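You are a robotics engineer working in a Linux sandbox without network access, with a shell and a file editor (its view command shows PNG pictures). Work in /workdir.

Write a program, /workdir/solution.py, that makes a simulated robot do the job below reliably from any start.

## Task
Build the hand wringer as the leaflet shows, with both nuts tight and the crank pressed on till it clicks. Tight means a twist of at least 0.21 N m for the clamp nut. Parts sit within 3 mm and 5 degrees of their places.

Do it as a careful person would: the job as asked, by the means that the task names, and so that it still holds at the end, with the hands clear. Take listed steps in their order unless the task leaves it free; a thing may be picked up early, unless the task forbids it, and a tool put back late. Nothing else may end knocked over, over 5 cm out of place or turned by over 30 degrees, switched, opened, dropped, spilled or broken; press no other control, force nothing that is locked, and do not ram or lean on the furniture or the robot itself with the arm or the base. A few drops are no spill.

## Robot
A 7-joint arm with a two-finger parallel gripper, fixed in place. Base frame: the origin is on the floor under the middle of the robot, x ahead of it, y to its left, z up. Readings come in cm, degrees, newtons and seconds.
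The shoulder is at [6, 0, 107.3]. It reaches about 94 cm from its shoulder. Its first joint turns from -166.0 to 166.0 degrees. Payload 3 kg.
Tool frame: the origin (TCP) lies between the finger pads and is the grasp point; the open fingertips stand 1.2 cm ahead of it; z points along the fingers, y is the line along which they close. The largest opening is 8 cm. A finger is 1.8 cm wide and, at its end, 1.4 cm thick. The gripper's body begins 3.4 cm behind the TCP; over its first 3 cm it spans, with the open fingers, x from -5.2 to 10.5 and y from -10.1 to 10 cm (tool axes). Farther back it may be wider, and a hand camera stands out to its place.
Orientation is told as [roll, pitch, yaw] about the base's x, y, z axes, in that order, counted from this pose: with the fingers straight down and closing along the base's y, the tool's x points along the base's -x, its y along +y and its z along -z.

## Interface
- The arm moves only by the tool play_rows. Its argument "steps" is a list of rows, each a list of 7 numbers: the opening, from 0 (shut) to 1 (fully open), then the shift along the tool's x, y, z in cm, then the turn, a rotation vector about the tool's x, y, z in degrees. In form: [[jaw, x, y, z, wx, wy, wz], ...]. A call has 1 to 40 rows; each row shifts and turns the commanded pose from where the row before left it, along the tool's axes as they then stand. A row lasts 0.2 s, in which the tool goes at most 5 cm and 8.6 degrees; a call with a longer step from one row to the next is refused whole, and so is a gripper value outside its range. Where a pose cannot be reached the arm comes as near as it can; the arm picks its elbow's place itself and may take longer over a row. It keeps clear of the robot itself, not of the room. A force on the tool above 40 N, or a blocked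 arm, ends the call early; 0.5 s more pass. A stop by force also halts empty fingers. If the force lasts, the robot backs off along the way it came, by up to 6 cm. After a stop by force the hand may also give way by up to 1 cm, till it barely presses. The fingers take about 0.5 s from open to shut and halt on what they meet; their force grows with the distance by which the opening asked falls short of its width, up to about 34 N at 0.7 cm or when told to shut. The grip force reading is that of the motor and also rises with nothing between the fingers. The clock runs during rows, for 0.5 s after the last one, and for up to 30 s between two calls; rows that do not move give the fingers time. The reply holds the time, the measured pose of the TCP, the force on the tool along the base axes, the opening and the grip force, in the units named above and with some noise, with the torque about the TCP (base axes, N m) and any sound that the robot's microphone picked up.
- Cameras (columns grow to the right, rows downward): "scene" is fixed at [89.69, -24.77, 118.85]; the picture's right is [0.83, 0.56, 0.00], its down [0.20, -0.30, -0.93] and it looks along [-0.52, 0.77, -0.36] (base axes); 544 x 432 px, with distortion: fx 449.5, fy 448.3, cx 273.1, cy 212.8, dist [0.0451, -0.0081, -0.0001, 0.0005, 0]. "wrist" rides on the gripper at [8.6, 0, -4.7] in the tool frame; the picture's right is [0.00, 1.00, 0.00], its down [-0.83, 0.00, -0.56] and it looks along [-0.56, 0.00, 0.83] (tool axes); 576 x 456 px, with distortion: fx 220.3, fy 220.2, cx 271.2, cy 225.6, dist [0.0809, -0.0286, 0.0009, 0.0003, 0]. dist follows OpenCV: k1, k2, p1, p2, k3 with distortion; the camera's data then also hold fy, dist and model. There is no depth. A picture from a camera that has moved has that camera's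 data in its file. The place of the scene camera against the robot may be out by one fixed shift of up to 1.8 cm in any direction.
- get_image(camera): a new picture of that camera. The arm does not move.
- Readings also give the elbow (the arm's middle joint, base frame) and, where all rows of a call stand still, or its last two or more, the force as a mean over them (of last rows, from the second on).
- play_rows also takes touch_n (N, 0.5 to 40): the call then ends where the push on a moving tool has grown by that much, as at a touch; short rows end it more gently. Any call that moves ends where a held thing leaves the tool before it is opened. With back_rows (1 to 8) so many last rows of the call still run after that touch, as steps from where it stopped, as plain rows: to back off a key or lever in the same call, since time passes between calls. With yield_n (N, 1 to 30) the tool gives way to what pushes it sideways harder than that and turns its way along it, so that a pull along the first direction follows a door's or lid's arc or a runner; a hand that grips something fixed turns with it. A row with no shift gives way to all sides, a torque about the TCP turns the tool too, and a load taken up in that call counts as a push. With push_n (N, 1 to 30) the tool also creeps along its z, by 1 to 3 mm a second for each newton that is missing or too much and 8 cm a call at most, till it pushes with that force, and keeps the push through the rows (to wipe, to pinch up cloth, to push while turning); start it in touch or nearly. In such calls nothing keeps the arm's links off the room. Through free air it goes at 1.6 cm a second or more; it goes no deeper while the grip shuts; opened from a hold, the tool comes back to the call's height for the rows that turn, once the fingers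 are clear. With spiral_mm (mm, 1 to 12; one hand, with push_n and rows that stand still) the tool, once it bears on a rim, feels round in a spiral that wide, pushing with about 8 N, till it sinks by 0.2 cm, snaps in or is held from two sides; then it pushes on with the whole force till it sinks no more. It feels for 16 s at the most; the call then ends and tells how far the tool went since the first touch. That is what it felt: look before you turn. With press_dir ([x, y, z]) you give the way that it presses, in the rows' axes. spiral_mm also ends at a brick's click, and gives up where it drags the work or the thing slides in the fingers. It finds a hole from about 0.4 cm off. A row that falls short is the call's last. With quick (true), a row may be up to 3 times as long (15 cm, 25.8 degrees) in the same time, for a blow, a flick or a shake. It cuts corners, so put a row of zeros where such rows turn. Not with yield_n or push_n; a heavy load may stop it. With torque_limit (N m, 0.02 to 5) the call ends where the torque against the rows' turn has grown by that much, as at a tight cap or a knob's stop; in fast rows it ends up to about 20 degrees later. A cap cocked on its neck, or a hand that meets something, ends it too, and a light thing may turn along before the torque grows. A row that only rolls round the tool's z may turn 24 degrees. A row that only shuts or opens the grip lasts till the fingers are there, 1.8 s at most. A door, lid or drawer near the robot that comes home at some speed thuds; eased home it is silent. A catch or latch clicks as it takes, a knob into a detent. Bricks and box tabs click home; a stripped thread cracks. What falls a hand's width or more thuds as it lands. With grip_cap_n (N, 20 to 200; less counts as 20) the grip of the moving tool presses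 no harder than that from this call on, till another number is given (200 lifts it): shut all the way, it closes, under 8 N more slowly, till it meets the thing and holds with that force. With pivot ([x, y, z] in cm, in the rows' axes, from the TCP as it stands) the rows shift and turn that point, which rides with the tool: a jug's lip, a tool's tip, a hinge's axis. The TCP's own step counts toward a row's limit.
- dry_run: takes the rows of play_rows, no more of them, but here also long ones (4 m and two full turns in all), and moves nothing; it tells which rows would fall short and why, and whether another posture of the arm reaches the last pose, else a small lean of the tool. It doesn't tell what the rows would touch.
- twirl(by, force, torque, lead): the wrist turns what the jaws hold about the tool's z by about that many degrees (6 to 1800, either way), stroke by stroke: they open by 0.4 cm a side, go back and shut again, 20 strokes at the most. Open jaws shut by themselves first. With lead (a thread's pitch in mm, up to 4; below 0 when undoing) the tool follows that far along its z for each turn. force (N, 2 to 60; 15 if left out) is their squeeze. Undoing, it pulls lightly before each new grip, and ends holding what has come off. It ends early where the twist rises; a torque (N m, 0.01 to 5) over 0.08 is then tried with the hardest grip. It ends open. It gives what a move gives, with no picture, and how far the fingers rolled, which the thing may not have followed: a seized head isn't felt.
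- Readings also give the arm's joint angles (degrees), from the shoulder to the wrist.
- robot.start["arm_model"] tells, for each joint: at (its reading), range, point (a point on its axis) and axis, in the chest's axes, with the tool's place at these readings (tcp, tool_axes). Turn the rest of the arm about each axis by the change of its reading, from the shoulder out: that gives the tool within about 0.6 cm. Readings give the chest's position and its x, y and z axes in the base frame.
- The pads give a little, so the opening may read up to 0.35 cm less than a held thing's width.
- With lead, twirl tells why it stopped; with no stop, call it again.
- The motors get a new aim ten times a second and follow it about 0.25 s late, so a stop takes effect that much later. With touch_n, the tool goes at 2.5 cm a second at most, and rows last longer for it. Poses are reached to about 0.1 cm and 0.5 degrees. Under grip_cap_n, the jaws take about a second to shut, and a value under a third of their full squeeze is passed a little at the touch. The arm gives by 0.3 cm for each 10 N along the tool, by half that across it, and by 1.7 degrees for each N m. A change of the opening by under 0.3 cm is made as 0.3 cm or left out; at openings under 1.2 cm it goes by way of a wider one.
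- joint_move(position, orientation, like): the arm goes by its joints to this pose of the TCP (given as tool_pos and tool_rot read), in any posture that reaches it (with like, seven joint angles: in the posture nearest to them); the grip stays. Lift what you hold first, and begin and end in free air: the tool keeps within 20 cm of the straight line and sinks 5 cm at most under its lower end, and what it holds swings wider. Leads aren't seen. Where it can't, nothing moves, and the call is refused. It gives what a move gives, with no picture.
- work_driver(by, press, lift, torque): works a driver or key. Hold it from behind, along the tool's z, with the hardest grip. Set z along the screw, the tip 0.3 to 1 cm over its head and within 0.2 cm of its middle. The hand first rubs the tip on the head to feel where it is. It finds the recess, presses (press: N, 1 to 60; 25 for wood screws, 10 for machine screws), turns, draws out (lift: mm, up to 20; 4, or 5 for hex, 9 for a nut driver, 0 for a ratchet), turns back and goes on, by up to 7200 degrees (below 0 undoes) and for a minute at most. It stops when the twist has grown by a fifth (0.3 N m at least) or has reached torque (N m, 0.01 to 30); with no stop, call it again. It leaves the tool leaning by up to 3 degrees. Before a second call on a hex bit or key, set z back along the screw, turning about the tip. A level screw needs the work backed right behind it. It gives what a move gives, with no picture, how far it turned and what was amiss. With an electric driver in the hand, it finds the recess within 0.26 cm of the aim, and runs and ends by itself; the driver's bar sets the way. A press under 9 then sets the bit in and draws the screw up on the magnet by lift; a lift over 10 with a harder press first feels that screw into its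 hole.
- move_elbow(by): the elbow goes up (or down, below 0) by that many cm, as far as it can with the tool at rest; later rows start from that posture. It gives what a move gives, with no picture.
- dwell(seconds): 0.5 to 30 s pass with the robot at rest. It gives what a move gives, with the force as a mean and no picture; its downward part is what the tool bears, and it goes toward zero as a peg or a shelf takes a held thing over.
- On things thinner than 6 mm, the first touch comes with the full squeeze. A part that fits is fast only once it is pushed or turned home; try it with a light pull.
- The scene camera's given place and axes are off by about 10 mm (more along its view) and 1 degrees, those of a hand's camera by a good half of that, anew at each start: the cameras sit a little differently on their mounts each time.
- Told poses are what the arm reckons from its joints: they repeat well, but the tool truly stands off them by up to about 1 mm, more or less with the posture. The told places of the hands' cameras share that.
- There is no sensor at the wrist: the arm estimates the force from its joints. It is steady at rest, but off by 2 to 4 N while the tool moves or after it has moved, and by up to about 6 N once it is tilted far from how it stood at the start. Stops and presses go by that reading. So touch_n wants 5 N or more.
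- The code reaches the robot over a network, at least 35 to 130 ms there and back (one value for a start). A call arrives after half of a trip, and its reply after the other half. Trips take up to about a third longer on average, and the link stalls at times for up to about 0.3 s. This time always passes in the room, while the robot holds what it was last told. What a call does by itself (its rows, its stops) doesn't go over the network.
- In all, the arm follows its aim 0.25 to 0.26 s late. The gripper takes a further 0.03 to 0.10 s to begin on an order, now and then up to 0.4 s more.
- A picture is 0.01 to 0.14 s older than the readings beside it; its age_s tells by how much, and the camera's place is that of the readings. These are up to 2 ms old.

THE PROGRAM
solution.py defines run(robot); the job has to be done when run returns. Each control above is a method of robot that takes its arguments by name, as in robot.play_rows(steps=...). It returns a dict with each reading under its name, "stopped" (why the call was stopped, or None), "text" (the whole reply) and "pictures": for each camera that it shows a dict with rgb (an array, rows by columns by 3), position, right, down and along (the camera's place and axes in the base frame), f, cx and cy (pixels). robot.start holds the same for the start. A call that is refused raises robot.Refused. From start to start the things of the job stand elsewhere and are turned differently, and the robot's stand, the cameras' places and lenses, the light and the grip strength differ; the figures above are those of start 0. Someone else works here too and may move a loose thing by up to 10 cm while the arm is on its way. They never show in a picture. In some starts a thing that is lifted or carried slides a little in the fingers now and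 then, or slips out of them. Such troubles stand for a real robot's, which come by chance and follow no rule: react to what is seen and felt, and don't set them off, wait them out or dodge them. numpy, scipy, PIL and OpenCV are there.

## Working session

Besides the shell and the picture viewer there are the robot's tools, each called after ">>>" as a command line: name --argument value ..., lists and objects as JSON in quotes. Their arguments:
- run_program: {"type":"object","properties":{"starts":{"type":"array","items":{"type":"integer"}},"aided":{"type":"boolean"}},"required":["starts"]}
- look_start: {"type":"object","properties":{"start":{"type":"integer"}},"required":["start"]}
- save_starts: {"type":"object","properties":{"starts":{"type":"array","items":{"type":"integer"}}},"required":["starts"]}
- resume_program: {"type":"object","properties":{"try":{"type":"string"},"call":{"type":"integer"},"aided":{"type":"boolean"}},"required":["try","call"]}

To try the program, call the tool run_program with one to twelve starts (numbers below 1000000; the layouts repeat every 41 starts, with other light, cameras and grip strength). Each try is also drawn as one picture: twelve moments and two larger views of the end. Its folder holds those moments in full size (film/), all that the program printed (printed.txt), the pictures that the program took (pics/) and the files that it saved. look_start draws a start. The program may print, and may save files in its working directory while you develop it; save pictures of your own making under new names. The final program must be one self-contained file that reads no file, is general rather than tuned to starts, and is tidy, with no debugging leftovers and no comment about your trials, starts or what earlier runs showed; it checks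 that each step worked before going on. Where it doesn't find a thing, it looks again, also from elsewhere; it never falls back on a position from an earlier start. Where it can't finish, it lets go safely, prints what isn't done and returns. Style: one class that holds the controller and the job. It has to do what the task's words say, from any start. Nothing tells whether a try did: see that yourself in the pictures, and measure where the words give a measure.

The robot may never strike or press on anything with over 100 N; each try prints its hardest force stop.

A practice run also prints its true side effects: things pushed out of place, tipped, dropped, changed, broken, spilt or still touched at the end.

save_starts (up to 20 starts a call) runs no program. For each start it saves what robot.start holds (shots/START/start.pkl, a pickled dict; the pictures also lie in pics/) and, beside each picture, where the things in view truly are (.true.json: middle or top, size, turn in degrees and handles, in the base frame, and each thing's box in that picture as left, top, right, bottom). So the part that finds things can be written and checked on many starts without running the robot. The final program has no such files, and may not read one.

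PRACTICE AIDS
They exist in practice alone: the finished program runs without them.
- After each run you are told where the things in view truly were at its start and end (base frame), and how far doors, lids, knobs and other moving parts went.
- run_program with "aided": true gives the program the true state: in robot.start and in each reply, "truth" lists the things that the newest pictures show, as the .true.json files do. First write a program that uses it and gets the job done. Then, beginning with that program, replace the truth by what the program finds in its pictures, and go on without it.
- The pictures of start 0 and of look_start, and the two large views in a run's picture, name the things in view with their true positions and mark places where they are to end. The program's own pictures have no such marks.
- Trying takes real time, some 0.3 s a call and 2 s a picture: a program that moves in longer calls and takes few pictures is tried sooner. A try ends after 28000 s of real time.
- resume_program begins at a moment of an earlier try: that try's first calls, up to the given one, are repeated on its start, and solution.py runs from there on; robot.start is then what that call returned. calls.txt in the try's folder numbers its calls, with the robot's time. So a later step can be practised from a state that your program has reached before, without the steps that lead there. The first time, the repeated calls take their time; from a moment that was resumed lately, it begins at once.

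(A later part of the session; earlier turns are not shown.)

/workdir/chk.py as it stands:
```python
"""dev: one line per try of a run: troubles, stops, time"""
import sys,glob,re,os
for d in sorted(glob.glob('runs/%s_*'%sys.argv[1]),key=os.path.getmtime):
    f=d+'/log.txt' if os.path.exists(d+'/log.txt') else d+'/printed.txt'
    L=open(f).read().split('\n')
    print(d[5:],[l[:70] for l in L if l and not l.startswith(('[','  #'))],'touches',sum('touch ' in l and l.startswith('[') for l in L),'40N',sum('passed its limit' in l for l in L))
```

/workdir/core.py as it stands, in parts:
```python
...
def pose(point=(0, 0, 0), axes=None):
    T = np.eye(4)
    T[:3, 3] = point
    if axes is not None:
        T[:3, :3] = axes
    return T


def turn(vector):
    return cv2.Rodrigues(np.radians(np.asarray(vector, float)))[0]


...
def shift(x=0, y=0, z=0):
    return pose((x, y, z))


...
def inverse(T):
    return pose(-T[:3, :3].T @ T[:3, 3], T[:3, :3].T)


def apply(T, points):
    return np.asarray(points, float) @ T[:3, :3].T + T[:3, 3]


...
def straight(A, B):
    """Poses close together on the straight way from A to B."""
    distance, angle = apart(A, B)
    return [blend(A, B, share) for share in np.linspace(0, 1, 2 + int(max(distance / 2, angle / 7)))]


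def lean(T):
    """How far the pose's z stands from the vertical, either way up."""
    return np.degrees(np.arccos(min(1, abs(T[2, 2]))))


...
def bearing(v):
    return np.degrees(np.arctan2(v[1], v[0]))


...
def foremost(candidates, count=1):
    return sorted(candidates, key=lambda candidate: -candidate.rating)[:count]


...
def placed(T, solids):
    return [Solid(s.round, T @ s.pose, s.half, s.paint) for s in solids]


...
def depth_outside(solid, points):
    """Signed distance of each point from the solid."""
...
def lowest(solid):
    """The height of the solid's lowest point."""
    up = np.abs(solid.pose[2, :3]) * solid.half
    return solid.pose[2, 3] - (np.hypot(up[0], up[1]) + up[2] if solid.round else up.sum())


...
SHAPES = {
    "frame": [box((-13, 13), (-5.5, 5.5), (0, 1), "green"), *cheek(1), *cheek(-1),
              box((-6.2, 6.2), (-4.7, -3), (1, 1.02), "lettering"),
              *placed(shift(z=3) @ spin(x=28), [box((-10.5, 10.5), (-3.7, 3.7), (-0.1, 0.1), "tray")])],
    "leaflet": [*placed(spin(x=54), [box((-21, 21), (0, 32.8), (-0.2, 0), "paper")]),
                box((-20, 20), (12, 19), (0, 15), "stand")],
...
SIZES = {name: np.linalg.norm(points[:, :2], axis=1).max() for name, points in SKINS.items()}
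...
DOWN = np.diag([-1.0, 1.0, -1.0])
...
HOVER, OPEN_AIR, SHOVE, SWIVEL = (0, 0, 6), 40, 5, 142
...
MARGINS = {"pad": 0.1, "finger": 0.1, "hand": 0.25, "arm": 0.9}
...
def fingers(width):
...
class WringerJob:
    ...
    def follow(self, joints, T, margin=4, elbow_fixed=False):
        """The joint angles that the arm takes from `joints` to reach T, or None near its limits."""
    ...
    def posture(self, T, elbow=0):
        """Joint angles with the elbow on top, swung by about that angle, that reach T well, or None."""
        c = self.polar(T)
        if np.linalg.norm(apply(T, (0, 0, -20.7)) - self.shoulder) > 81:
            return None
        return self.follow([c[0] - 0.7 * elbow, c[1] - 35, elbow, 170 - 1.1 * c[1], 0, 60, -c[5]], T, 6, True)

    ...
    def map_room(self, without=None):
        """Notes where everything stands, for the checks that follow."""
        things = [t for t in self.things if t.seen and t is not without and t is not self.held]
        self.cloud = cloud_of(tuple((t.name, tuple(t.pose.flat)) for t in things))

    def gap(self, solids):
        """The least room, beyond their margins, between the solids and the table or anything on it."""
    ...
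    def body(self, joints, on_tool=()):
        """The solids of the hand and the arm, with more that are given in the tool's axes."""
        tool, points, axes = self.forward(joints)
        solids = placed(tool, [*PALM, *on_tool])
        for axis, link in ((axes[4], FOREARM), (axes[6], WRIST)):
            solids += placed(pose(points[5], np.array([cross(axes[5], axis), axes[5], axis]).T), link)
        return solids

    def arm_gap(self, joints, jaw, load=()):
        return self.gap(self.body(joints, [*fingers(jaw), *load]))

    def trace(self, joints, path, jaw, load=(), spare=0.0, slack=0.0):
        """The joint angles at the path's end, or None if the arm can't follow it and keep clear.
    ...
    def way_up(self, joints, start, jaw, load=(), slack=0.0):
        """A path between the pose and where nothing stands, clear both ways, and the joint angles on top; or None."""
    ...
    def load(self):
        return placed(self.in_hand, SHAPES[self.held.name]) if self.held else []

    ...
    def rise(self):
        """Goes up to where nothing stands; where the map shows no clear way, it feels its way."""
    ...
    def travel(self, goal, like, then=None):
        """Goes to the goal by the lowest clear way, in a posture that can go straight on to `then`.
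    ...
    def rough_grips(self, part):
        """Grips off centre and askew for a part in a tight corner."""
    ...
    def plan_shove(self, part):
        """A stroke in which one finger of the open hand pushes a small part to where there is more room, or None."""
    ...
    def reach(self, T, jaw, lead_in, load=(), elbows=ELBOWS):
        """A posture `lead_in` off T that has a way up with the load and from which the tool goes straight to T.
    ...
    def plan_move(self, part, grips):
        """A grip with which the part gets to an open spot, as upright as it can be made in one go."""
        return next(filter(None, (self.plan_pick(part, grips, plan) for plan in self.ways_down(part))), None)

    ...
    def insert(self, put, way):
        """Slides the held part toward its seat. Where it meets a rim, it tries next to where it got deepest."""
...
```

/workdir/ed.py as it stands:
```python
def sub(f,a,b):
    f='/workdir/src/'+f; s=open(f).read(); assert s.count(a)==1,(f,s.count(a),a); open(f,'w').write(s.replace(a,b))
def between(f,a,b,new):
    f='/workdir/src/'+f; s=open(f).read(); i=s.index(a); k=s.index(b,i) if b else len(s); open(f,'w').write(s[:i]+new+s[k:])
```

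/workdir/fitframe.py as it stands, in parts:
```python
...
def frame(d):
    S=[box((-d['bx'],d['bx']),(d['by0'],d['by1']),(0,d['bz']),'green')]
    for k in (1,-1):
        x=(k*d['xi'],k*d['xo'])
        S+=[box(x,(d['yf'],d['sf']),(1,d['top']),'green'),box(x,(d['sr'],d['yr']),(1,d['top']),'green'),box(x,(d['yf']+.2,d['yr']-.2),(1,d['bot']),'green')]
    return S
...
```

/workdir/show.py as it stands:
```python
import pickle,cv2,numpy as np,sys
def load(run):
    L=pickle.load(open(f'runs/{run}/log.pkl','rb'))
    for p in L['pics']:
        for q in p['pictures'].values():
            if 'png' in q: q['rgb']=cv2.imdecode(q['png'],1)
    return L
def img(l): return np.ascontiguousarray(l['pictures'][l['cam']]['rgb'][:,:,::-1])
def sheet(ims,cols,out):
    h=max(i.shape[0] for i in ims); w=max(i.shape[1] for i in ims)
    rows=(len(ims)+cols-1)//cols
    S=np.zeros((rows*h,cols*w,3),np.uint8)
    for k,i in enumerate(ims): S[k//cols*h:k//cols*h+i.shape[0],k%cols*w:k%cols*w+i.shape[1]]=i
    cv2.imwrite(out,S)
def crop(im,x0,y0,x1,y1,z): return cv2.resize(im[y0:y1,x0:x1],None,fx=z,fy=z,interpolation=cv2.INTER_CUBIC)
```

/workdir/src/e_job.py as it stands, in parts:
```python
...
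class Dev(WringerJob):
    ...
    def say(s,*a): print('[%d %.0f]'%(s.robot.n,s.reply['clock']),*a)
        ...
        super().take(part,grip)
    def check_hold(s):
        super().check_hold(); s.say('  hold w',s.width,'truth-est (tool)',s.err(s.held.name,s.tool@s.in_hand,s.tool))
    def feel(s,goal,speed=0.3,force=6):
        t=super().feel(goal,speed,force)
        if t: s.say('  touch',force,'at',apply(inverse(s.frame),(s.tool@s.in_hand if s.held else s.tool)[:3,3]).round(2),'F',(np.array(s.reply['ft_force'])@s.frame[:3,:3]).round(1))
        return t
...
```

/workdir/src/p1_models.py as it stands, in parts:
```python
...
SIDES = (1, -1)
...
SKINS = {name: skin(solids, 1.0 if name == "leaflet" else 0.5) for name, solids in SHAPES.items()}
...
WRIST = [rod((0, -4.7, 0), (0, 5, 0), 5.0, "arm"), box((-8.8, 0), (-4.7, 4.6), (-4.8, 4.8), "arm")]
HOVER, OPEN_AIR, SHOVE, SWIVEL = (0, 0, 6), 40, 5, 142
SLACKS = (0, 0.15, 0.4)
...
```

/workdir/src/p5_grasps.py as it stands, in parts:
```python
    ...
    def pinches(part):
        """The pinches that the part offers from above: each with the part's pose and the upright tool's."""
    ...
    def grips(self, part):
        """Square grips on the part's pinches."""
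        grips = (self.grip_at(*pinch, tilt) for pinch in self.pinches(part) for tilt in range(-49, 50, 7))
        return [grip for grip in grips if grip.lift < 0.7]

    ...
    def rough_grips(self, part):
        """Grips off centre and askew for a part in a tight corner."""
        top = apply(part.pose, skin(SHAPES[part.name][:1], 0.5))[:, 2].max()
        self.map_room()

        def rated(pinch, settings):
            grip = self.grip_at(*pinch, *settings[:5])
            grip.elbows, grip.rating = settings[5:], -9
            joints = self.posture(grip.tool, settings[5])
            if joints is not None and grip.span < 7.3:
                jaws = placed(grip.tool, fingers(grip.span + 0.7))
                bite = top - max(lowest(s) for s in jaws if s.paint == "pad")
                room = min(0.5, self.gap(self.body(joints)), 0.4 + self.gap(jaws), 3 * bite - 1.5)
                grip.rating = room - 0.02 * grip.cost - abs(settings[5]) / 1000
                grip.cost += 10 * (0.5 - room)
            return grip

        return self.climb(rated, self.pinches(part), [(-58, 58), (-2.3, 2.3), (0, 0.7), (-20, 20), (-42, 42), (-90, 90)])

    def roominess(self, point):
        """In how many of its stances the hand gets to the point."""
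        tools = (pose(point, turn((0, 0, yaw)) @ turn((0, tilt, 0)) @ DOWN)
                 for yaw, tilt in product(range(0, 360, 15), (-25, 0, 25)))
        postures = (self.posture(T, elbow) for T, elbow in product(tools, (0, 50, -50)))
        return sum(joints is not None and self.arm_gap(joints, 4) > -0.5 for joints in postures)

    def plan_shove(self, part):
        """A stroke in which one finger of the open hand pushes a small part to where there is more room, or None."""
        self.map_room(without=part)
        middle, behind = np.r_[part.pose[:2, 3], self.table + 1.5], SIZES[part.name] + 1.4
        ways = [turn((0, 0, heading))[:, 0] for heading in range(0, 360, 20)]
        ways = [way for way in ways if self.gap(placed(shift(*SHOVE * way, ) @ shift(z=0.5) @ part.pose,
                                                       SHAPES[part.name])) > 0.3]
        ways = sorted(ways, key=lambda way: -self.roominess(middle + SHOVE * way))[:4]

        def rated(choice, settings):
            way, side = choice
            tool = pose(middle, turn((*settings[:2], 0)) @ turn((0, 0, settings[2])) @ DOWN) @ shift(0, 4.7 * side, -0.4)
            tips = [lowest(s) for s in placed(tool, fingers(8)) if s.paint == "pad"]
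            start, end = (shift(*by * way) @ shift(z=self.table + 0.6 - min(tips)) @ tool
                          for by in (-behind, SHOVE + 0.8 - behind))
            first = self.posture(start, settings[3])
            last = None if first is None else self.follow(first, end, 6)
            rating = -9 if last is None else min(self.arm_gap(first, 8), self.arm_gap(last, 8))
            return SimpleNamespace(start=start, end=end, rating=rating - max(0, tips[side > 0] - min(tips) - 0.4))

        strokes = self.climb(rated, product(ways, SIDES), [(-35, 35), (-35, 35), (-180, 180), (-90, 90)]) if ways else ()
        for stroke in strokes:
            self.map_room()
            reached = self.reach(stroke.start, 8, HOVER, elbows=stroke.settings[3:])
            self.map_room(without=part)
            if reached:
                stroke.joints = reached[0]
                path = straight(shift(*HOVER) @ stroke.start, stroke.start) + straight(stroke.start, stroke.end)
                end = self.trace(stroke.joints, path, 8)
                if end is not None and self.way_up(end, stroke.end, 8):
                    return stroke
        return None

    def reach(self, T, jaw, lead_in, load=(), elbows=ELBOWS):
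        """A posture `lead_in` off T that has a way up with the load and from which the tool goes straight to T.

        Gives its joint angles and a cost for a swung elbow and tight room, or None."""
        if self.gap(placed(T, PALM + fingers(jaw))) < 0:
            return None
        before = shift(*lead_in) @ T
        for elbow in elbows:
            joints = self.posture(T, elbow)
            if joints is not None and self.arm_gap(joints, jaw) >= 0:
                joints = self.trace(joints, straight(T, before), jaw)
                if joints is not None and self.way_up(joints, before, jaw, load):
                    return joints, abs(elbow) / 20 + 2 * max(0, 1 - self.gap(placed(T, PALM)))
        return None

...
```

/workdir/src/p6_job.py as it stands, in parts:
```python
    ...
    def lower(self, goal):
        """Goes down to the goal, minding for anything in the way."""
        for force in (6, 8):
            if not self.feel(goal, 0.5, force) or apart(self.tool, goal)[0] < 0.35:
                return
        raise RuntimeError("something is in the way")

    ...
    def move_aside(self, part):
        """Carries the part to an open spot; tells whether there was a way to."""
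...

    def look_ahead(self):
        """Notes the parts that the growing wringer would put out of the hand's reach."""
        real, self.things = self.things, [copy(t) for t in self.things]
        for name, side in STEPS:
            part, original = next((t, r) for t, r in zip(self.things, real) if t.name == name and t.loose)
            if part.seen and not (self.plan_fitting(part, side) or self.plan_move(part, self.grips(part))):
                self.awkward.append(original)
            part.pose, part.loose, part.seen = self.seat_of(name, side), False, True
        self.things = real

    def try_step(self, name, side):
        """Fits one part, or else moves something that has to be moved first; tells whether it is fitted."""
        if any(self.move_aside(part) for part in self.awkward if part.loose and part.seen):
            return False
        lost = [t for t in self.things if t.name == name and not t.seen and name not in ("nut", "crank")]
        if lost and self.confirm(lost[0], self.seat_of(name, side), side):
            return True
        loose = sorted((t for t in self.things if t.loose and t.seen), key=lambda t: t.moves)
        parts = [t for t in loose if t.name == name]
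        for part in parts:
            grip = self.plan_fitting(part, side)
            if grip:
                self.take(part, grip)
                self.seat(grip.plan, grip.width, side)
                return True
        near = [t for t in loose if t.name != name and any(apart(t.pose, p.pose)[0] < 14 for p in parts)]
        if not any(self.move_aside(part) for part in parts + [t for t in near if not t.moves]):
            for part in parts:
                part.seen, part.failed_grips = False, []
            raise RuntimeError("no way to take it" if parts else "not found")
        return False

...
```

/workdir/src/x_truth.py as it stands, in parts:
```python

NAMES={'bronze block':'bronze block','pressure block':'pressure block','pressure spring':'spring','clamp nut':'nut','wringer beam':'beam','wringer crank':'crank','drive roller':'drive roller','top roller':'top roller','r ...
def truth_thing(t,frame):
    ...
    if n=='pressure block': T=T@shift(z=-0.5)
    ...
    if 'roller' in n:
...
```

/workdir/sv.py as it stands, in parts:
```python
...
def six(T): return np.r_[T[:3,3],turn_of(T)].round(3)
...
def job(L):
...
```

```bash
cd /workdir && cat > /tmp/e72.py <<'E'
import os; os.environ['OMP_NUM_THREADS']=os.environ['OPENBLAS_NUM_THREADS']='1'
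import sys,time; sys.path.insert(0,'/workdir')
from sv import *
import core
L=load('040_start72'); j=job(L)
j.__dict__.update(pickle.loads(L['states'][15]))
for t in j.things: t.failed_grips=[]
part=[t for t in j.things if t.name=='bronze block'][1]
core.MARGINS.update(hand=-0.1,arm=0.6)
F=inverse(j.frame)
def who(b):
    P=j.cloud.data; d=depth_outside(b,P); return apply(F,P[d.argmin()]).round().tolist()
if sys.argv[1]=='g':
  for k in range(3):
    t=time.time(); G=j.rough_grips(part); print(time.time()-t)
    for g in foremost(G,5):
        q=j.posture(g.tool,g.settings[5]); j.map_room()
        B=j.body(q,fingers(g.span+.7)); gs=[j.gap([b]) for b in B]
        print('%.2f'%g.rating,g.choice[0].axis,g.settings.round(1),q.round(),[(i,round(float(gs[i]),2),who(B[i])) for i in range(len(gs)) if gs[i]<.3], bool(j.reach(g.tool,g.span+.7,HOVER,placed(g.in_hand,SHAPES[part.name]),g.elbows)))
    g=j.plan_move(part,G); print('plan',g and (g.settings.round(1),g.jaw))
else:
  climb=j.climb
  def c(*a):
    r=climb(*a)
    for s in r[:6]: print('%.2f'%s.rating,round(bearing(s.choice[0]@j.frame[:3,:3])),s.choice[1],s.settings.round())
    return r
  j.climb=c
  for k in range(2):
    t=time.time(); s=j.plan_shove(part); print(time.time()-t)
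    if s: print(s.rating,six(F@s.start),six(F@s.end),s.joints.round())
E
python3 /tmp/e72.py g > /tmp/g.txt & python3 /tmp/e72.py s; wait; cat /tmp/g.txt
```

```text
0.14 -155 -1 [  26.   34. -108.   58.]
0.13 -155 1 [27. 34. 73. 21.]
0.13 -155 1 [27. 35. 74. -3.]
0.13 -155 1 [ 28.  35.  73. -60.]
0.01 -115 1 [ 31.  31.  67. -26.]
-0.04 165 1 [ 35.  31.  41. -32.]
27.061628341674805
-0.14 -115 1 [ 35.  32.  63. -66.]
-0.23 165 1 [ 30.  35.  70. -71.]
-0.41 -135 -1 [27. -9. 80. 63.]
-0.41 165 1 [ 10.  28. 156.  33.]
-0.43 -115 1 [ 11.  23. 149.  23.]
-0.43 165 -1 [ 12.  29. -22. -51.]
24.465701818466187
16.244553089141846
-0.36 0 [37.2  0.8  0.5 10.5 41.9 -6.2] [ 71.  82.  -6.  34. -35.  70. -56.] [(0, 0.03, [-11.0, 0.0, 4.0]), (10, 0.24, [-12.0, 6.0, 1.0])] False
-0.41 0 [-22.6   0.3   0.3  14.9   9.4 -11.1] [  58.   80.  -11.   35.   41.   69. -138.] [(0, 0.08, [-4.0, 3.0, 5.0]), (3, -0.03, [-3.0, 20.0, 4.0]), (10, 0.29, [-12.0, 10.0, 1.0]), (17, 0.09, [-11.0, 2.0, 20.0])] False
-0.44 0 [ 20.2  -1.1   0.  -11.8   5.8   1.2] [54. 80.  1. 34. 23. 70. 44.] [(0, -0.23, [-3.0, 3.0, 5.0]), (14, 0.26, [-9.0, 6.0, 1.0]), (17, -0.14, [-11.0, 2.0, 20.0])] False
-0.47 0 [35.8  0.3  0.2 12.3 42.  33.7] [ 57.  84.  34.  34. -75.  77. -49.] [(0, -0.08, [-11.0, 1.0, 4.0]), (10, 0.26, [-12.0, 10.0, 0.0]), (20, 0.04, [-11.0, 2.0, 20.0])] False
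-0.47 0 [ 22.5  -1.8   0.3  -9.8  -7.1 -66.3] [  86.   93.  -66.   36.   48.   64. -133.] [(1, 0.01, [-11.0, 3.0, 12.0]), (6, 0.28, [-11.0, 3.0, 15.0]), (14, 0.23, [-17.0, 17.0, 0.0]), (20, -0.15, [-11.0, 1.0, 17.0]), (21, 0.2, [-11.0, 1.0, 17.0])] False
plan None
20.964020490646362
-0.22 0 [ 28.5  -2.1   0.5   2.6  38.1 -44.2] [ 69.  84. -44.  38.  75.  81.  69.] [(0, 0.17, [-6.0, 3.0, 5.0]), (9, 0.1, [-11.0, 13.0, 1.0]), (13, 0.08, [-10.0, 6.0, 1.0]), (14, 0.1, [-10.0, 4.0, 1.0])] False
-0.29 0 [28.3 -1.6  0.7  0.9 34.9 42.3] [ 39.  85.  42.  36. -16.  70.  84.] [(0, 0.07, [-11.0, 20.0, 5.0]), (9, 0.05, [-11.0, 13.0, 1.0]), (14, 0.09, [-9.0, 5.0, 1.0])] True
-0.30 0 [-23.    2.2   0.7   0.8  26.2 -71. ] [  73.   92.  -71.   34.   96.   88. -121.] [(0, 0.07, [-4.0, 3.0, 5.0]), (9, -0.03, [-8.0, 6.0, 1.0]), (10, -0.03, [-8.0, 6.0, 1.0]), (13, 0.09, [-11.0, 13.0, 2.0]), (17, 0.06, [-11.0, 2.0, 20.0])] False
-0.37 0 [ 26.1  -2.2   0.1  -8.9 -13.8 -68.1] [  95.   92.  -68.   50.   54.   54. -144.] [(1, -0.02, [-11.0, 3.0, 12.0]), (6, 0.11, [-11.0, 3.0, 14.0]), (13, 0.22, [-17.0, 17.0, 0.0]), (14, 0.14, [-18.0, 17.0, 0.0]), (20, -0.01, [-11.0, -3.0, 16.0])] False
-0.38 0 [-24.4   0.2   0.6  13.6  13.5  20. ] [  47.   82.   20.   35.    9.   66. -127.] [(0, -0.1, [-4.0, 3.0, 5.0]), (3, 0.06, [-3.0, 19.0, 3.0]), (10, 0.27, [-12.0, 10.0, 1.0]), (17, -0.05, [-11.0, 2.0, 20.0])] False
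plan (array([28.3, -1.6,  0.7,  0.9, 34.9, 42.3]), np.float64(8.0))
20.386189460754395
-0.17 0 [27.5 -2.   0.5  3.4 39.7 -7.4] [57. 77. -7. 41. 37. 70. 76.] [(0, 0.19, [-10.0, 20.0, 5.0]), (9, 0.16, [-11.0, 13.0, 1.0]), (13, 0.16, [-10.0, 6.0, 1.0]), (14, 0.21, [-10.0, 5.0, 1.0]), (17, 0.29, [-11.0, 2.0, 20.0])] False
-0.21 0 [ 26.1  -1.4   0.7   1.1  36.9 -40.8] [ 68.  84. -41.  35.  69.  79.  69.] [(0, 0.15, [-10.0, 20.0, 5.0]), (9, 0.05, [-11.0, 13.0, 1.0]), (17, 0.24, [-11.0, 2.0, 20.0])] True
-0.39 0 [ 38.4  -0.    0.7  13.5  41.1 -60.5] [ 87.  93. -60.  35.  24.  66. -67.] [(0, 0.05, [-11.0, 2.0, 4.0]), (9, 0.1, [-12.0, 10.0, 1.0]), (10, 0.27, [-12.0, 10.0, 1.0])] False
-0.43 0 [ 36.3   0.2   0.2  12.6  42.  -35.8] [ 81.  84. -36.  38.  -3.  64. -62.] [(0, -0.04, [-11.0, 1.0, 4.0]), (10, 0.26, [-12.0, 10.0, 0.0])] False
-0.43 0 [ 22.1   0.    0.5 -16.3   8.4 -20.7] [ 61.  82. -21.  34.  51.  70.  39.] [(0, 0.17, [-4.0, 3.0, 5.0]), (17, 0.02, [-11.0, 2.0, 20.0])] True
plan (array([ 22.1,   0. ,   0.5, -16.3,   8.4, -20.7]), np.float64(4.7))
```

```bash
cd /workdir && cat > /tmp/f72.py <<'E'
import os; os.environ['OMP_NUM_THREADS']=os.environ['OPENBLAS_NUM_THREADS']='1'
import sys,time; sys.path.insert(0,'/workdir')
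from sv import *
import core
L=load('040_start72'); j=job(L)
j.__dict__.update(pickle.loads(L['states'][15]))
part=[t for t in j.things if t.name=='bronze block'][1]
F=inverse(j.frame); self=j
def who(b):
    P=j.cloud.data; d=depth_outside(b,P); return apply(F,P[d.argmin()]).round().tolist()
j.map_room(without=part)
middle,behind=np.r_[part.pose[:2,3],j.table+1.5],SIZES[part.name]+1.0
for h in map(int,sys.argv[1:]):
    way=j.frame[:3,:3]@turn((0,0,h))[:,0]
    def rated(choice,st):
        side=choice; jaw=8 if side else 0
        tool=pose(middle,j.frame[:3,:3]@turn((*st[:2],0))@turn((0,0,st[2]))@DOWN)@shift(0,4.7*side,-0.4)
        tips=[lowest(s) for s in placed(tool,fingers(jaw)) if s.paint=='pad']
        start,end=(shift(*by*way)@shift(z=j.table+st[4]-min(tips))@tool for by in (-behind,4.5+.8-behind))
        first=j.posture(start,st[3]); last=None if first is None else j.follow(first,end,6)
        r=-9 if last is None else min(j.arm_gap(first,jaw),j.arm_gap(last,jaw))
        return SimpleNamespace(start=start,end=end,rating=r-max(0,tips[side>0]-min(tips)+st[4]-1.4),q=first,q2=last,jaw=jaw)
    R=j.climb(rated,(0,1,-1),[(-60,60),(-60,60),(-180,180),(-90,90),(.5,1.4)])
    for s in R[:3]:
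        out=[]
        for q in (s.q,s.q2):
            if q is None: continue
            B=j.body(q,fingers(s.jaw)); gs=[j.gap([b]) for b in B]; i=int(np.argmin(gs)); out.append((i,who(B[i])))
        print(h,'%.2f'%s.rating,s.choice,s.settings.round(1),s.q.round(),out,bool(j.reach(s.start,s.jaw,HOVER,elbows=s.settings[3:4])),flush=True)
E
python3 /tmp/f72.py 180 -150 -120 -90 > /tmp/g.txt & python3 /tmp/f72.py -60 -30 0 20; wait; cat /tmp/g.txt
```

```text
-60 -0.29 -1 [ -8.3  26.   14.3 -20.7   1. ] [ 63.  79. -21.  39.  50.  74.  69.] [(17, [-11.0, 2.0, 20.0]), (15, [-7.0, 0.0, 3.0])] False
-60 -0.33 -1 [ -7.8  25.2  16.6 -47.2   1.3] [ 72.  83. -47.  40.  76.  81.  64.] [(17, [-11.0, 2.0, 20.0]), (15, [-6.0, 0.0, 3.0])] False
-60 -0.36 -1 [-8.8 30.9 11.6 22.5  1.1] [44. 78. 23. 42. 10. 67. 79.] [(0, [-7.0, 3.0, 5.0]), (14, [-8.0, -0.0, 3.0])] False
-30 -0.30 1 [ 6.7 50.4 80.5  6.5  1.4] [ 53.  77.   7.  44.  53.  57. -12.] [(3, [-11.0, 3.0, 10.0]), (3, [-11.0, 1.0, 10.0])] False
-30 -0.30 1 [ 5.  49.9 81.2 33.8  1.3] [42. 82. 34. 42. 20. 53. -3.] [(3, [-11.0, 3.0, 10.0]), (3, [-11.0, 1.0, 10.0])] False
-30 -0.32 1 [  4.9  47.3  83.6 -38.3   0.8] [ 69.  84. -38.  38.  93.  71. -14.] [(17, [-11.0, 2.0, 20.0]), (3, [-11.0, 1.0, 9.0])] False
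0 0.65 -1 [ -7.1  44.3 -71.3  46.7   1.4] [  40.   86.   47.   36.   -2.   67. -196.] [(0, [-9.0, 17.0, 0.0]), (0, [-3.0, 17.0, 0.0])] True
0 0.56 1 [ 11.1  49.3  31.4 -24.9   1.4] [ 63.  83. -25.  35.  84.  63.  34.] [(17, [-11.0, 2.0, 20.0]), (0, [-9.0, 25.0, 11.0])] True
0 0.40 1 [ 11.1  48.8  30.4 -35.5   1.3] [ 66.  86. -35.  34.  94.  66.  36.] [(17, [-11.0, 2.0, 20.0]), (0, [-9.0, 24.0, 10.0])] True
20 0.43 -1 [ -8.6  42.8 -61.8  66.9   1.3] [  29.   91.   67.   48.  -28.   65. -196.] [(2, [-11.0, 3.0, 11.0]), (20, [11.0, 2.0, 20.0])] True
20 0.14 -1 [  6.8  47.3 -82.8  62.1   1.2] [  22.   86.   62.   67.  -23.   39. -181.] [(2, [-11.0, 3.0, 11.0]), (0, [-3.0, 17.0, 0.0])] True
20 0.11 1 [ -7.1  46.3 120.9  15.    1.1] [ 47.  72.  15.  53.  37.  63. -43.] [(0, [-9.0, 17.0, 0.0]), (3, [-4.0, 3.0, 5.0])] True
180 0.34 1 [ 7.  48.9 47.5 31.2  1.4] [38. 80. 31. 44. 23. 54. 27.] [(0, [-5.0, 6.0, 1.0]), (0, [-10.0, 6.0, 1.0])] True
180 0.23 -1 [ -1.3  46.  -86.9 -72.4   1.2] [  77.   91.  -72.   48.  123.   92. -203.] [(3, [-7.0, 23.0, 9.0]), (17, [-11.0, 2.0, 20.0])] True
180 0.15 -1 [  0.3  46.7 -89.8 -73.1   1.4] [  78.   92.  -73.   50.  125.   91. -201.] [(3, [-7.0, 23.0, 9.0]), (17, [-11.0, 2.0, 20.0])] True
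-150 0.33 1 [ -7.5  38.9 124.2  55.    1.2] [ 33.  87.  55.  39. -18.  69. -28.] [(3, [-3.0, 3.0, 5.0]), (17, [-11.0, 2.0, 20.0])] True
-150 0.20 -1 [  7.5  45.6 -90.7  64.3   1.3] [  22.   89.   64.   57.  -26.   47. -175.] [(0, [-3.0, 17.0, 0.0]), (17, [-11.0, 2.0, 20.0])] True
-150 0.08 1 [ -6.3  45.8 118.9 -71.8   1.2] [ 70.  93. -72.  37. 120.  94. -43.] [(0, [-4.0, 18.0, 2.0]), (3, [-11.0, -1.0, 7.0])] True
-120 -0.02 1 [ -2.7  40.4 116.7 -44.1   1.4] [ 67.  84. -44.  35.  88.  80. -41.] [(0, [-5.0, 18.0, 2.0]), (1, [-11.0, 3.0, 16.0])] False
-120 -0.08 1 [ 9.6 46.6 63.6 14.7  1.4] [48. 82. 15. 35. 38. 56. 10.] [(0, [-4.0, 17.0, 0.0]), (4, [-11.0, 3.0, 12.0])] True
-120 -0.09 1 [ -2.6  40.3 115.5 -23.    1. ] [ 61.  81. -23.  35.  67.  74. -38.] [(0, [-5.0, 18.0, 2.0]), (3, [-11.0, -1.0, 7.0])] True
-90 -0.20 1 [  1.3  39.9 108.4 -52.1   1.1] [ 71.  87. -52.  37.  97.  77. -34.] [(3, [-11.0, 3.0, 7.0]), (1, [-11.0, 3.0, 16.0])] False
-90 -0.23 1 [ -0.5  38.  112.2  60.9   1.1] [ 36.  91.  61.  35. -26.  63. -15.] [(0, [-6.0, 19.0, 2.0]), (1, [-11.0, 3.0, 15.0])] True
-90 -0.26 1 [  0.9  44.8 106.7  16.9   0.5] [ 48.  82.  17.  36.  32.  62. -27.] [(0, [-5.0, 18.0, 2.0]), (1, [-11.0, 3.0, 16.0])] False
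```

```bash
cd /workdir && cat > /tmp/edit4.py <<'E'
from ed import *
between('p5_grasps.py','    def roominess','    def reach(self','''    def roominess(self, point):
        """In how many of its stances the hand gets to the point."""
        tools = (pose(point, turn((0, 0, yaw)) @ turn((0, tilt, 0)) @ DOWN)
                 for yaw, tilt in product(range(0, 360, 15), (-25, 0, 25)))
        postures = (self.posture(T, elbow) for T, elbow in product(tools, (0, 50, -50)))
        return sum(joints is not None and self.arm_gap(joints, 4) > -0.5 for joints in postures)

    def strokes(self, part, way):
        """Strokes in which a finger of the open hand pushes the part that way, those with most room first."""
        top = apply(part.pose, SKINS[part.name])[:, 2].max() - self.table
        behind = part.pose[:3, 3] - (SIZES[part.name] + 1.1) * way

        def rated(side, settings):
            *tilt, twist, height, elbow = settings
            start = pose(behind, turn((*tilt, 0)) @ turn((0, 0, twist)) @ DOWN) @ shift(0, 4.7 * side, -0.4)
            tips = [lowest(s) for s in placed(start, fingers(8)) if s.paint == "pad"]
            start = shift(z=self.table + height - min(tips)) @ start
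            end = shift(*SHOVE * way) @ start
            first = self.posture(start, elbow)
            last = None if first is None else self.follow(first, end, 6)
            room = -9 if last is None else min(0.7, self.arm_gap(first, 8), self.arm_gap(last, 8))
            too_high = max(0, height + tips[side > 0] - min(tips) - 0.6 * top)
            return SimpleNamespace(start=start, end=end, elbows=[elbow], rating=room - too_high - lean(start) / 300)

        self.map_room(without=part)
        return self.climb(rated, SIDES, [(-55, 55), (-55, 55), (-180, 180), (0.3, 1.4), (-80, 80)])

    def plan_shove(self, part):
        """A stroke that brings a small part toward where there is more room, and its posture; or None."""
        self.map_room(without=part)
        ways = [turn((0, 0, heading))[:, 0] for heading in range(0, 360, 24)]
        ways = [way for way in ways
                if self.gap(placed(shift(*SHOVE * way + (0, 0, 0.5)) @ part.pose, SHAPES[part.name])) > 0.3]
        ways.sort(key=lambda way: -sum(self.roominess(part.pose[:3, 3] + k * SHOVE * way) for k in (1, 1.7)))
        for stroke in chain.from_iterable(self.strokes(part, way) for way in ways[:6]):
            self.map_room()
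            reached = stroke.rating > -0.3 and self.reach(stroke.start, 8, HOVER, elbows=stroke.elbows)
            self.map_room(without=part)
            path = straight(shift(*HOVER) @ stroke.start, stroke.start) + straight(stroke.start, stroke.end)
            joints = self.trace(reached[0], path, 8) if reached else None
            if joints is not None and self.way_up(joints, stroke.end, 8):
                return stroke, reached[0]
        return None

''')
sub('p1_models.py','HOVER, OPEN_AIR, SHOVE, SWIVEL = (0, 0, 6), 40, 5, 142','HOVER, OPEN_AIR, SHOVE, SWIVEL = (0, 0, 6), 40, 5.5, 142')
sub('p5_grasps.py','''        return self.climb(rated, self.pinches(part), [(-58, 58), (-2.3, 2.3), (0, 0.7), (-20, 20), (-42, 42), (-90, 90)])
''','''        bounds = [(-58, 58), (-2.3, 2.3), (0, 0.7), (-20, 20), (-42, 42), (-90, 90)]
        return self.climb(rated, self.pinches(part), bounds)
''')
sub('p6_job.py','''    def look_ahead(self''','''    def shove(self, part):
        """Pushes a small part along the table, out of its corner; tells whether there was a way to."""
        plan = SIZES[part.name] < 3 and part.moves < 6 and self.plan_shove(part)
        if plan:
            stroke, joints = plan
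            part.moves, self.jaw = part.moves + 1, 8.0
            self.travel(shift(*HOVER) @ stroke.start, joints, stroke.start)
            self.way_back = shift(*HOVER) @ stroke.start
            self.lower(stroke.start)
            self.way_back, part.seen = None, False
            self.feel(stroke.end, 0.4, 8)
            part.pose = self.aim @ inverse(stroke.start) @ part.pose
            self.rise()
        return bool(plan)

    def look_ahead(self''')
sub('p6_job.py','''        if any(self.move_aside(part) for part in self.awkward if part.loose and part.seen):
''','''        if any(self.move_aside(part) or self.shove(part) for part in self.awkward if part.loose and part.seen):
''')
sub('p6_job.py','''        if not any(self.move_aside(part) for part in parts + [t for t in near if not t.moves]):
''','''        if not any(chain(map(self.move_aside, parts + [t for t in near if not t.moves]), map(self.shove, parts))):
''')
sub('e_job.py','''    def check_hold(s):''','''    def plan_shove(s,part):
        r=super().plan_shove(part); F=inverse(s.frame)
        s.say('shove',part.name,apply(F,part.pose[:3,3]).round(1),r and ('rating %.2f'%r[0].rating,r[0].settings.round(1),(apply(F,r[0].end[:3,3])-apply(F,r[0].start[:3,3])).round(1)),'cpu %.0f'%time.process_time())
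        return r
    def check_hold(s):''')
E
PYTHONPATH=. python3 /tmp/edit4.py && ./mk.sh x_lib.py x_truth.py e_job.py && cat > /tmp/d72.py <<'E'
import os; os.environ['OMP_NUM_THREADS']=os.environ['OPENBLAS_NUM_THREADS']='1'
import sys,time; sys.path.insert(0,'/workdir')
from sv import *
L=load('040_start72'); j=job(L)
j.__dict__.update(pickle.loads(L['states'][15])); j.random=np.random.default_rng(int(sys.argv[1]))
for t in j.things: t.failed_grips=[]
part=[t for t in j.things if t.name=='bronze block'][1]; F=inverse(j.frame)
climb=j.climb
def c(*a):
    r=climb(*a)
    print(['%.2f'%s.rating for s in r[:6]],r[0].settings.round(1),flush=True)
    return r
j.climb=c
for k in range(3):
    t=time.time(); r=j.plan_shove(part); print(time.time()-t)
    if not r: break
    s,q=r; d=s.end[:3,3]-s.start[:3,3]; print(s.rating,s.settings.round(1),d@j.frame[:3,:3],q.round())
    part.pose=shift(*d*0.9)@part.pose; print('now',apply(F,part.pose[:3,3]))
    g=j.plan_move(part,j.grips(part)) or j.plan_move(part,j.rough_grips(part))
    if g: print('grip',g.cost); break
E
python3 /tmp/d72.py 1 > /tmp/g.txt & python3 /tmp/d72.py 2; wait; cat /tmp/g.txt
```

```text
['0.08', '-0.16', '-0.20', '-0.26', '-0.30', '-0.34'] [  35.6   28.2 -131.7    1.    67.2]
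['-0.04', '-0.14', '-0.23', '-0.27', '-0.29', '-0.31'] [37.7 22.5 20.2  1.4 62.4]
['0.32', '0.25', '0.16', '0.08', '-0.00', '-0.18'] [ 44.1  26.  -15.4   1.3 -27.4]
63.72608160972595
0.3165300017284578 [ 44.1  26.  -15.4   1.3 -27.4] [-5.43087682 -0.86923928 -0.00008158] [ 63.  72. -29.  50.  87.  68.  30.]
now [-16.59112276  10.90298182   1.09799235]
['0.31', '0.30', '0.30', '0.30', '0.29', '0.29'] [27.3  0.   0.   2.8 23.4  4.8]
grip 9.130540649736034
['0.18', '0.14', '0.14', '0.04', '0.01', '-0.02'] [22.8 32.4 79.8  1.3 56. ]
['-0.27', '-0.29', '-0.30', '-0.35', '-0.37', '-0.37'] [40.3 25.8 15.5  1.2 50.5]
['0.37', '0.33', '0.33', '0.25', '0.21', '0.20'] [ 43.2  26.8 -14.6   1.3 -40. ]
76.89868903160095
0.3741148234362232 [ 43.2  26.8 -14.6   1.3 -40. ] [-5.43087682 -0.86923928 -0.00008158] [ 68.  76. -41.  48.  98.  74.  31.]
now [-16.59112276  10.90298182   1.09799235]
['0.31', '0.31', '0.31', '0.29', '0.29', '0.28'] [31.3 -0.1  0.   3.  21.7  0.7]
grip 9.52515904807052
```

>>> run_program --starts '[72,65,57,113]' --aided true

```text
start 72: the program ran to its end; ended at 1316 s after 372 calls; force stops 0; side effects: none; picture: runs/042_start72/film.png
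truly, at the start (base frame, cm): drive roller middle [32.4, 45.9, 76.7], turned -135.0 degrees; top roller middle [27.2, 42.0, 76.7], turned -135.0 degrees; bronze block middle [45.9, 69.6, 75.1], turned 94.0 degrees; pressure block middle [20.4, 57.7, 75.4], turned -113.0 degrees; pressure spring middle [51.7, 28.3, 75.2], turned 97.0 degrees; bronze block middle [54.3, 24.8, 75.1], turned 25.0 degrees; pressure block middle [60.6, 55.3, 75.4], turned 60.0 degrees; pressure spring middle [56.7, 40.4, 75.2], turned -78.0 degrees; wringer beam middle [13.9, 81.9, 74.6], turned -70.0 degrees; clamp nut middle [42.0, 25.1, 74.8], turned 36.0 degrees; clamp nut middle [69.6, 42.7, 74.8], turned 43.0 degrees; wringer crank middle [26.0, 67.9, 75.0], turned 43.0 degrees
truly, at the end (base frame, cm): drive roller middle [46.6, 52.5, 82.4], turned -135.0 degrees; top roller middle [46.0, 53.0, 86.1], turned 45.0 degrees; bronze block middle [38.1, 60.8, 80.5], turned -45.0 degrees; pressure block middle [53.8, 45.3, 88.3], turned 135.0 degrees; pressure spring middle [53.7, 45.2, 89.9], turned -122.0 degrees; bronze block middle [53.7, 45.2, 80.5], turned 135.0 degrees; pressure block middle [38.2, 60.8, 88.3], turned 135.0 degrees; pressure spring middle [38.2, 60.8, 89.9], turned 152.0 degrees; wringer beam middle [46.7, 53.6, 91.9], turned -45.0 degrees; clamp nut middle [55.2, 46.7, 93.3], turned 34.0 degrees; clamp nut middle [39.7, 62.3, 93.3], turned -16.0 degrees; wringer crank middle [57.1, 42.0, 79.6], turned 45.0 degrees; wringer leaflet middle [63.3, 72.8, 87.3], turned -47.0 degrees
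The wringer is built.

start 65: the program ran to its end; ended at 1064 s after 324 calls; force stops 0; side effects: none; picture: runs/042_start65/film.png
truly, at the start (base frame, cm): drive roller middle [21.4, 56.5, 76.7], turned -145.0 degrees; top roller middle [15.7, 53.5, 76.7], turned -145.0 degrees; bronze block middle [0.7, 73.4, 75.1], turned -120.0 degrees; pressure spring middle [53.1, 42.2, 75.2], turned 163.0 degrees; bronze block middle [60.5, 42.9, 75.1], turned 21.0 degrees; pressure block middle [46.3, 42.0, 75.4], turned 42.0 degrees; pressure spring middle [33.4, 40.5, 75.2], turned -91.0 degrees; wringer beam middle [9.4, 73.3, 74.6], turned 43.0 degrees; clamp nut middle [59.4, 26.2, 74.8], turned 26.0 degrees; clamp nut middle [68.5, 34.1, 74.8], turned 87.0 degrees; wringer crank middle [22.7, 75.2, 75.0], turned 38.0 degrees
truly, at the end (base frame, cm): drive roller middle [36.0, 56.0, 82.4], turned -135.0 degrees; top roller middle [35.3, 56.6, 86.1], turned 45.0 degrees; bronze block middle [27.5, 64.4, 80.5], turned 135.0 degrees; pressure block middle [27.5, 64.4, 88.4], turned -45.0 degrees; pressure spring middle [43.1, 48.8, 89.9], turned -62.0 degrees; bronze block middle [43.1, 48.8, 80.5], turned 135.0 degrees; pressure block middle [43.1, 48.8, 88.3], turned -45.0 degrees; pressure spring middle [27.5, 64.4, 90.0], turned 44.0 degrees; wringer beam middle [36.1, 57.3, 91.9], turned -45.0 degrees; clamp nut middle [29.1, 65.8, 93.3], turned 52.0 degrees; clamp nut middle [44.6, 50.3, 93.3], turned 91.0 degrees; wringer crank middle [46.5, 45.5, 79.6], turned 46.0 degrees; wringer leaflet middle [56.9, 77.2, 87.3], turned -56.0 degrees
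The wringer is built.

start 57: the program ran to its end; ended at 1240 s after 395 calls; force stops 0; side effects: none; picture: runs/042_start57/film.png
truly, at the start (base frame, cm): drive roller middle [19.1, 49.4, 76.7], turned -128.0 degrees; top roller middle [14.5, 44.8, 76.7], turned -128.0 degrees; bronze block middle [9.5, 39.8, 75.1], turned -178.0 degrees; pressure block middle [40.9, 56.3, 75.4], turned 55.0 degrees; pressure spring middle [31.3, 32.3, 75.2], turned 54.0 degrees; bronze block middle [59.5, 22.1, 75.1], turned 152.0 degrees; pressure block middle [39.3, 27.9, 75.4], turned 169.0 degrees; pressure spring middle [47.5, 35.4, 75.2], turned -95.0 degrees; wringer beam middle [8.2, 73.0, 74.6], turned -122.0 degrees; clamp nut middle [41.6, 17.1, 74.8], turned -164.0 degrees; clamp nut middle [57.4, 30.7, 74.8], turned 148.0 degrees; wringer crank middle [21.4, 65.5, 75.0], turned 21.0 degrees; roller rest middle [16.3, 47.2, 74.7], turned -38.0 degrees
truly, at the end (base frame, cm): drive roller middle [36.0, 48.9, 82.4], turned -135.0 degrees; top roller middle [35.3, 49.6, 86.1], turned 45.0 degrees; bronze block middle [27.5, 57.3, 80.5], turned 135.0 degrees; pressure block middle [27.5, 57.3, 88.3], turned 135.0 degrees; pressure spring middle [27.4, 57.3, 89.9], turned 156.0 degrees; bronze block middle [43.1, 41.7, 80.5], turned 135.0 degrees; pressure block middle [43.1, 41.8, 88.3], turned 135.0 degrees; pressure spring middle [43.0, 41.7, 89.9], turned 138.0 degrees; wringer beam middle [36.0, 50.3, 91.9], turned -45.0 degrees; clamp nut middle [29.0, 58.8, 93.3], turned -170.0 degrees; clamp nut middle [44.6, 43.2, 93.3], turned 149.0 degrees; wringer crank middle [46.5, 38.5, 79.6], turned 46.0 degrees; wringer leaflet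 middle [55.1, 68.0, 87.3], turned -46.0 degrees
pressure block: stopped in row 9: the held thing left the tool; the commanded pose is now the measured one
pressure block: the part is not where it lay
pressure block: the part is not where it lay
spring: stopped in row 15: the held thing left the tool; the commanded pose is now the measured one
The wringer is built.

start 113: the program ran to its end; ended at 1249 s after 359 calls; force stops 0; side effects: none; picture: runs/042_start113/film.png
truly, at the start (base frame, cm): drive roller middle [32.4, 45.9, 76.7], turned -135.0 degrees; top roller middle [27.2, 42.0, 76.7], turned -135.0 degrees; bronze block middle [45.9, 69.6, 75.1], turned 94.0 degrees; pressure block middle [20.4, 57.7, 75.4], turned -113.0 degrees; pressure spring middle [51.7, 28.3, 75.2], turned 97.0 degrees; bronze block middle [54.3, 24.8, 75.1], turned 25.0 degrees; pressure block middle [60.6, 55.3, 75.4], turned 60.0 degrees; pressure spring middle [56.7, 40.4, 75.2], turned -78.0 degrees; wringer beam middle [13.9, 81.9, 74.6], turned -70.0 degrees; clamp nut middle [42.0, 25.1, 74.8], turned 36.0 degrees; clamp nut middle [69.6, 42.7, 74.8], turned 43.0 degrees; wringer crank middle [26.0, 67.9, 75.0], turned 43.0 degrees; roller rest middle [29.4, 44.1, 74.7], turned -45.0 degrees
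truly, at the end (base frame, cm): drive roller middle [46.6, 52.5, 82.4], turned -135.0 degrees; top roller middle [46.0, 53.1, 86.1], turned 45.0 degrees; bronze block middle [38.1, 60.8, 80.5], turned 135.0 degrees; pressure block middle [53.7, 45.3, 88.3], turned -45.0 degrees; pressure spring middle [53.6, 45.3, 89.9], turned -108.0 degrees; bronze block middle [53.7, 45.2, 80.5], turned -45.0 degrees; pressure block middle [38.2, 60.8, 88.3], turned -45.0 degrees; pressure spring middle [38.1, 60.8, 89.9], turned 151.0 degrees; wringer beam middle [46.7, 53.8, 91.9], turned -45.0 degrees; clamp nut middle [55.2, 46.7, 93.3], turned 31.0 degrees; clamp nut middle [39.7, 62.3, 93.3], turned 109.0 degrees; wringer crank middle [57.1, 42.0, 79.6], turned 45.0 degrees; wringer leaflet middle [63.4, 72.8, 87.3], turned -47.0 degrees
bronze block: stopped in row 3: the held thing left the tool; the commanded pose is now the measured one
bronze block: stopped in row 25: the held thing left the tool; the commanded pose is now the measured one
The wringer is built.
```

```bash
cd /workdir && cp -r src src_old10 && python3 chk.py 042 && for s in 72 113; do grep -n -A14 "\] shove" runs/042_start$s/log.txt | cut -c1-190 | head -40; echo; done
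```

```text
042_start65 ['The wringer is built.'] touches 18 40N 0
042_start57 ['pressure block: stopped in row 9: the held thing left the tool; the co', 'pressure block: the part is not where it lay', 'pressure block: the part is not where it lay', 'spring: stopped in row 15: the held thing left the tool; the commanded', 'The wringer is built.'] touches 12 40N 0
042_start113 ['bronze block: stopped in row 3: the held thing left the tool; the comm', 'bronze block: stopped in row 25: the held thing left the tool; the com', 'The wringer is built.'] touches 15 40N 0
042_start72 ['The wringer is built.'] touches 33 40N 0
4:[15 29] shove bronze block [-11.7  11.7   1.1] ('rating 0.38', array([  27.7,   36. , -120.9,    1.4,   42.8]), array([-5.4, -0.9, -0. ])) cpu 114
5-[23 88] inspect bronze block [-16.4  10.3   1.1] tilt 0
6-[29 107]    pose_at views 3
7-[29 107]    -> True [-16.46  10.31   1.1 ] tilt 0 truth-est [0.01 0.02 0.  ] tilt0
8-[29 107] take bronze block [-16.5  10.3   1.1] lean 14 w 1.9 jaw 3.9 q3 -62 plan_setting_down cpu 117
9-[33 124]   fit settle 1 [-0.06 -0.02  0.   -0.   -0.   -0.35] q0.86
10-[38 131]   hold w 1.85 truth-est (tool) [ 0.07 -0.11  0.05] tilt0
11-[42 143]   hold w 1.85 truth-est (tool) [0.07 0.06 0.06] tilt0
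12-[46 151] take pressure block [ 8.7 11.9  0.9] lean 6 w 3.0 jaw 6.6 q3 -54 plan_setting_down cpu 134
13-[50 178]   fit settle 1 [ 0.07  0.06 -0.    0.    0.    0.01] q0.88
14-[55 185]   hold w 2.92 truth-est (tool) [-0.05  0.15  0.01] tilt8
15-[57 194]   hold w 2.92 truth-est (tool) [-0.04  0.09 -0.03] tilt2
16-[61 202] take bronze block [ 25.9 -14.1   1.1] lean 0 w 1.9 jaw 3.9 q3 0 plan_seating cpu 135
17-[65 214]   fit settle 1 [ 0.05  0.1   0.   -0.   -0.   -0.82] q0.89
18-[70 222]   hold w 1.82 truth-est (tool) [ 0.   -0.04  0.04] tilt1

4:[12 22] shove bronze block [-11.7  11.7   1.1] ('rating 0.38', array([  27.7,   36. , -120.9,    1.4,   42.8]), array([-5.4, -0.9, -0. ])) cpu 110
5-[20 80] inspect bronze block [-16.5  10.3   1.1] tilt 0
6-[26 100]    pose_at views 3
7-[26 100]    -> True [-16.49  10.31   1.1 ] tilt 0 truth-est [-0.09 -0.08  0.  ] tilt0
8-[26 100] take bronze block [-16.5  10.3   1.1] lean 12 w 3.0 jaw 5.5 q3 -67 plan_setting_down cpu 131
9-[30 130]   fit settle 1 [-0.02  0.   -0.   -0.    0.   -0.28] q0.88
10-[35 137]   hold w 2.97 truth-est (tool) [-0.11 -0.03  0.21] tilt5
11-  #36 play_rows {'steps': 40} t 139.1 p [41.42, 72.0, 85.74] [10.5, -5.5, -59.2] F [-0.1, -1.3, -0.5] M [0.17, 0.15, -0.03] w 0.0 28.8 q [95, 79, -64, 54, 56, 68, 108] stopped in row 3: t
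12-bronze block: stopped in row 3: the held thing left the tool; the commanded pose is now the measured one
13-[42 151] inspect bronze block [-18.3   8.2   1.1] tilt 0
14-[49 173]    pose_at views 3
15-[49 173]    -> True [-18.31   8.25   1.08] tilt 0 truth-est [-0.04 -0.07  0.02] tilt0
16-[49 173] take bronze block [-18.3   8.3   1.1] lean 28 w 1.9 jaw 3.9 q3 1 plan_setting_down cpu 136
17-[51 182]   fit settle 1 [ 0.01 -0.    0.    0.   -0.   -0.44] q0.84
18-[56 189]   hold w 1.84 truth-est (tool) [-0.01 -0.06  0.06] tilt0
```

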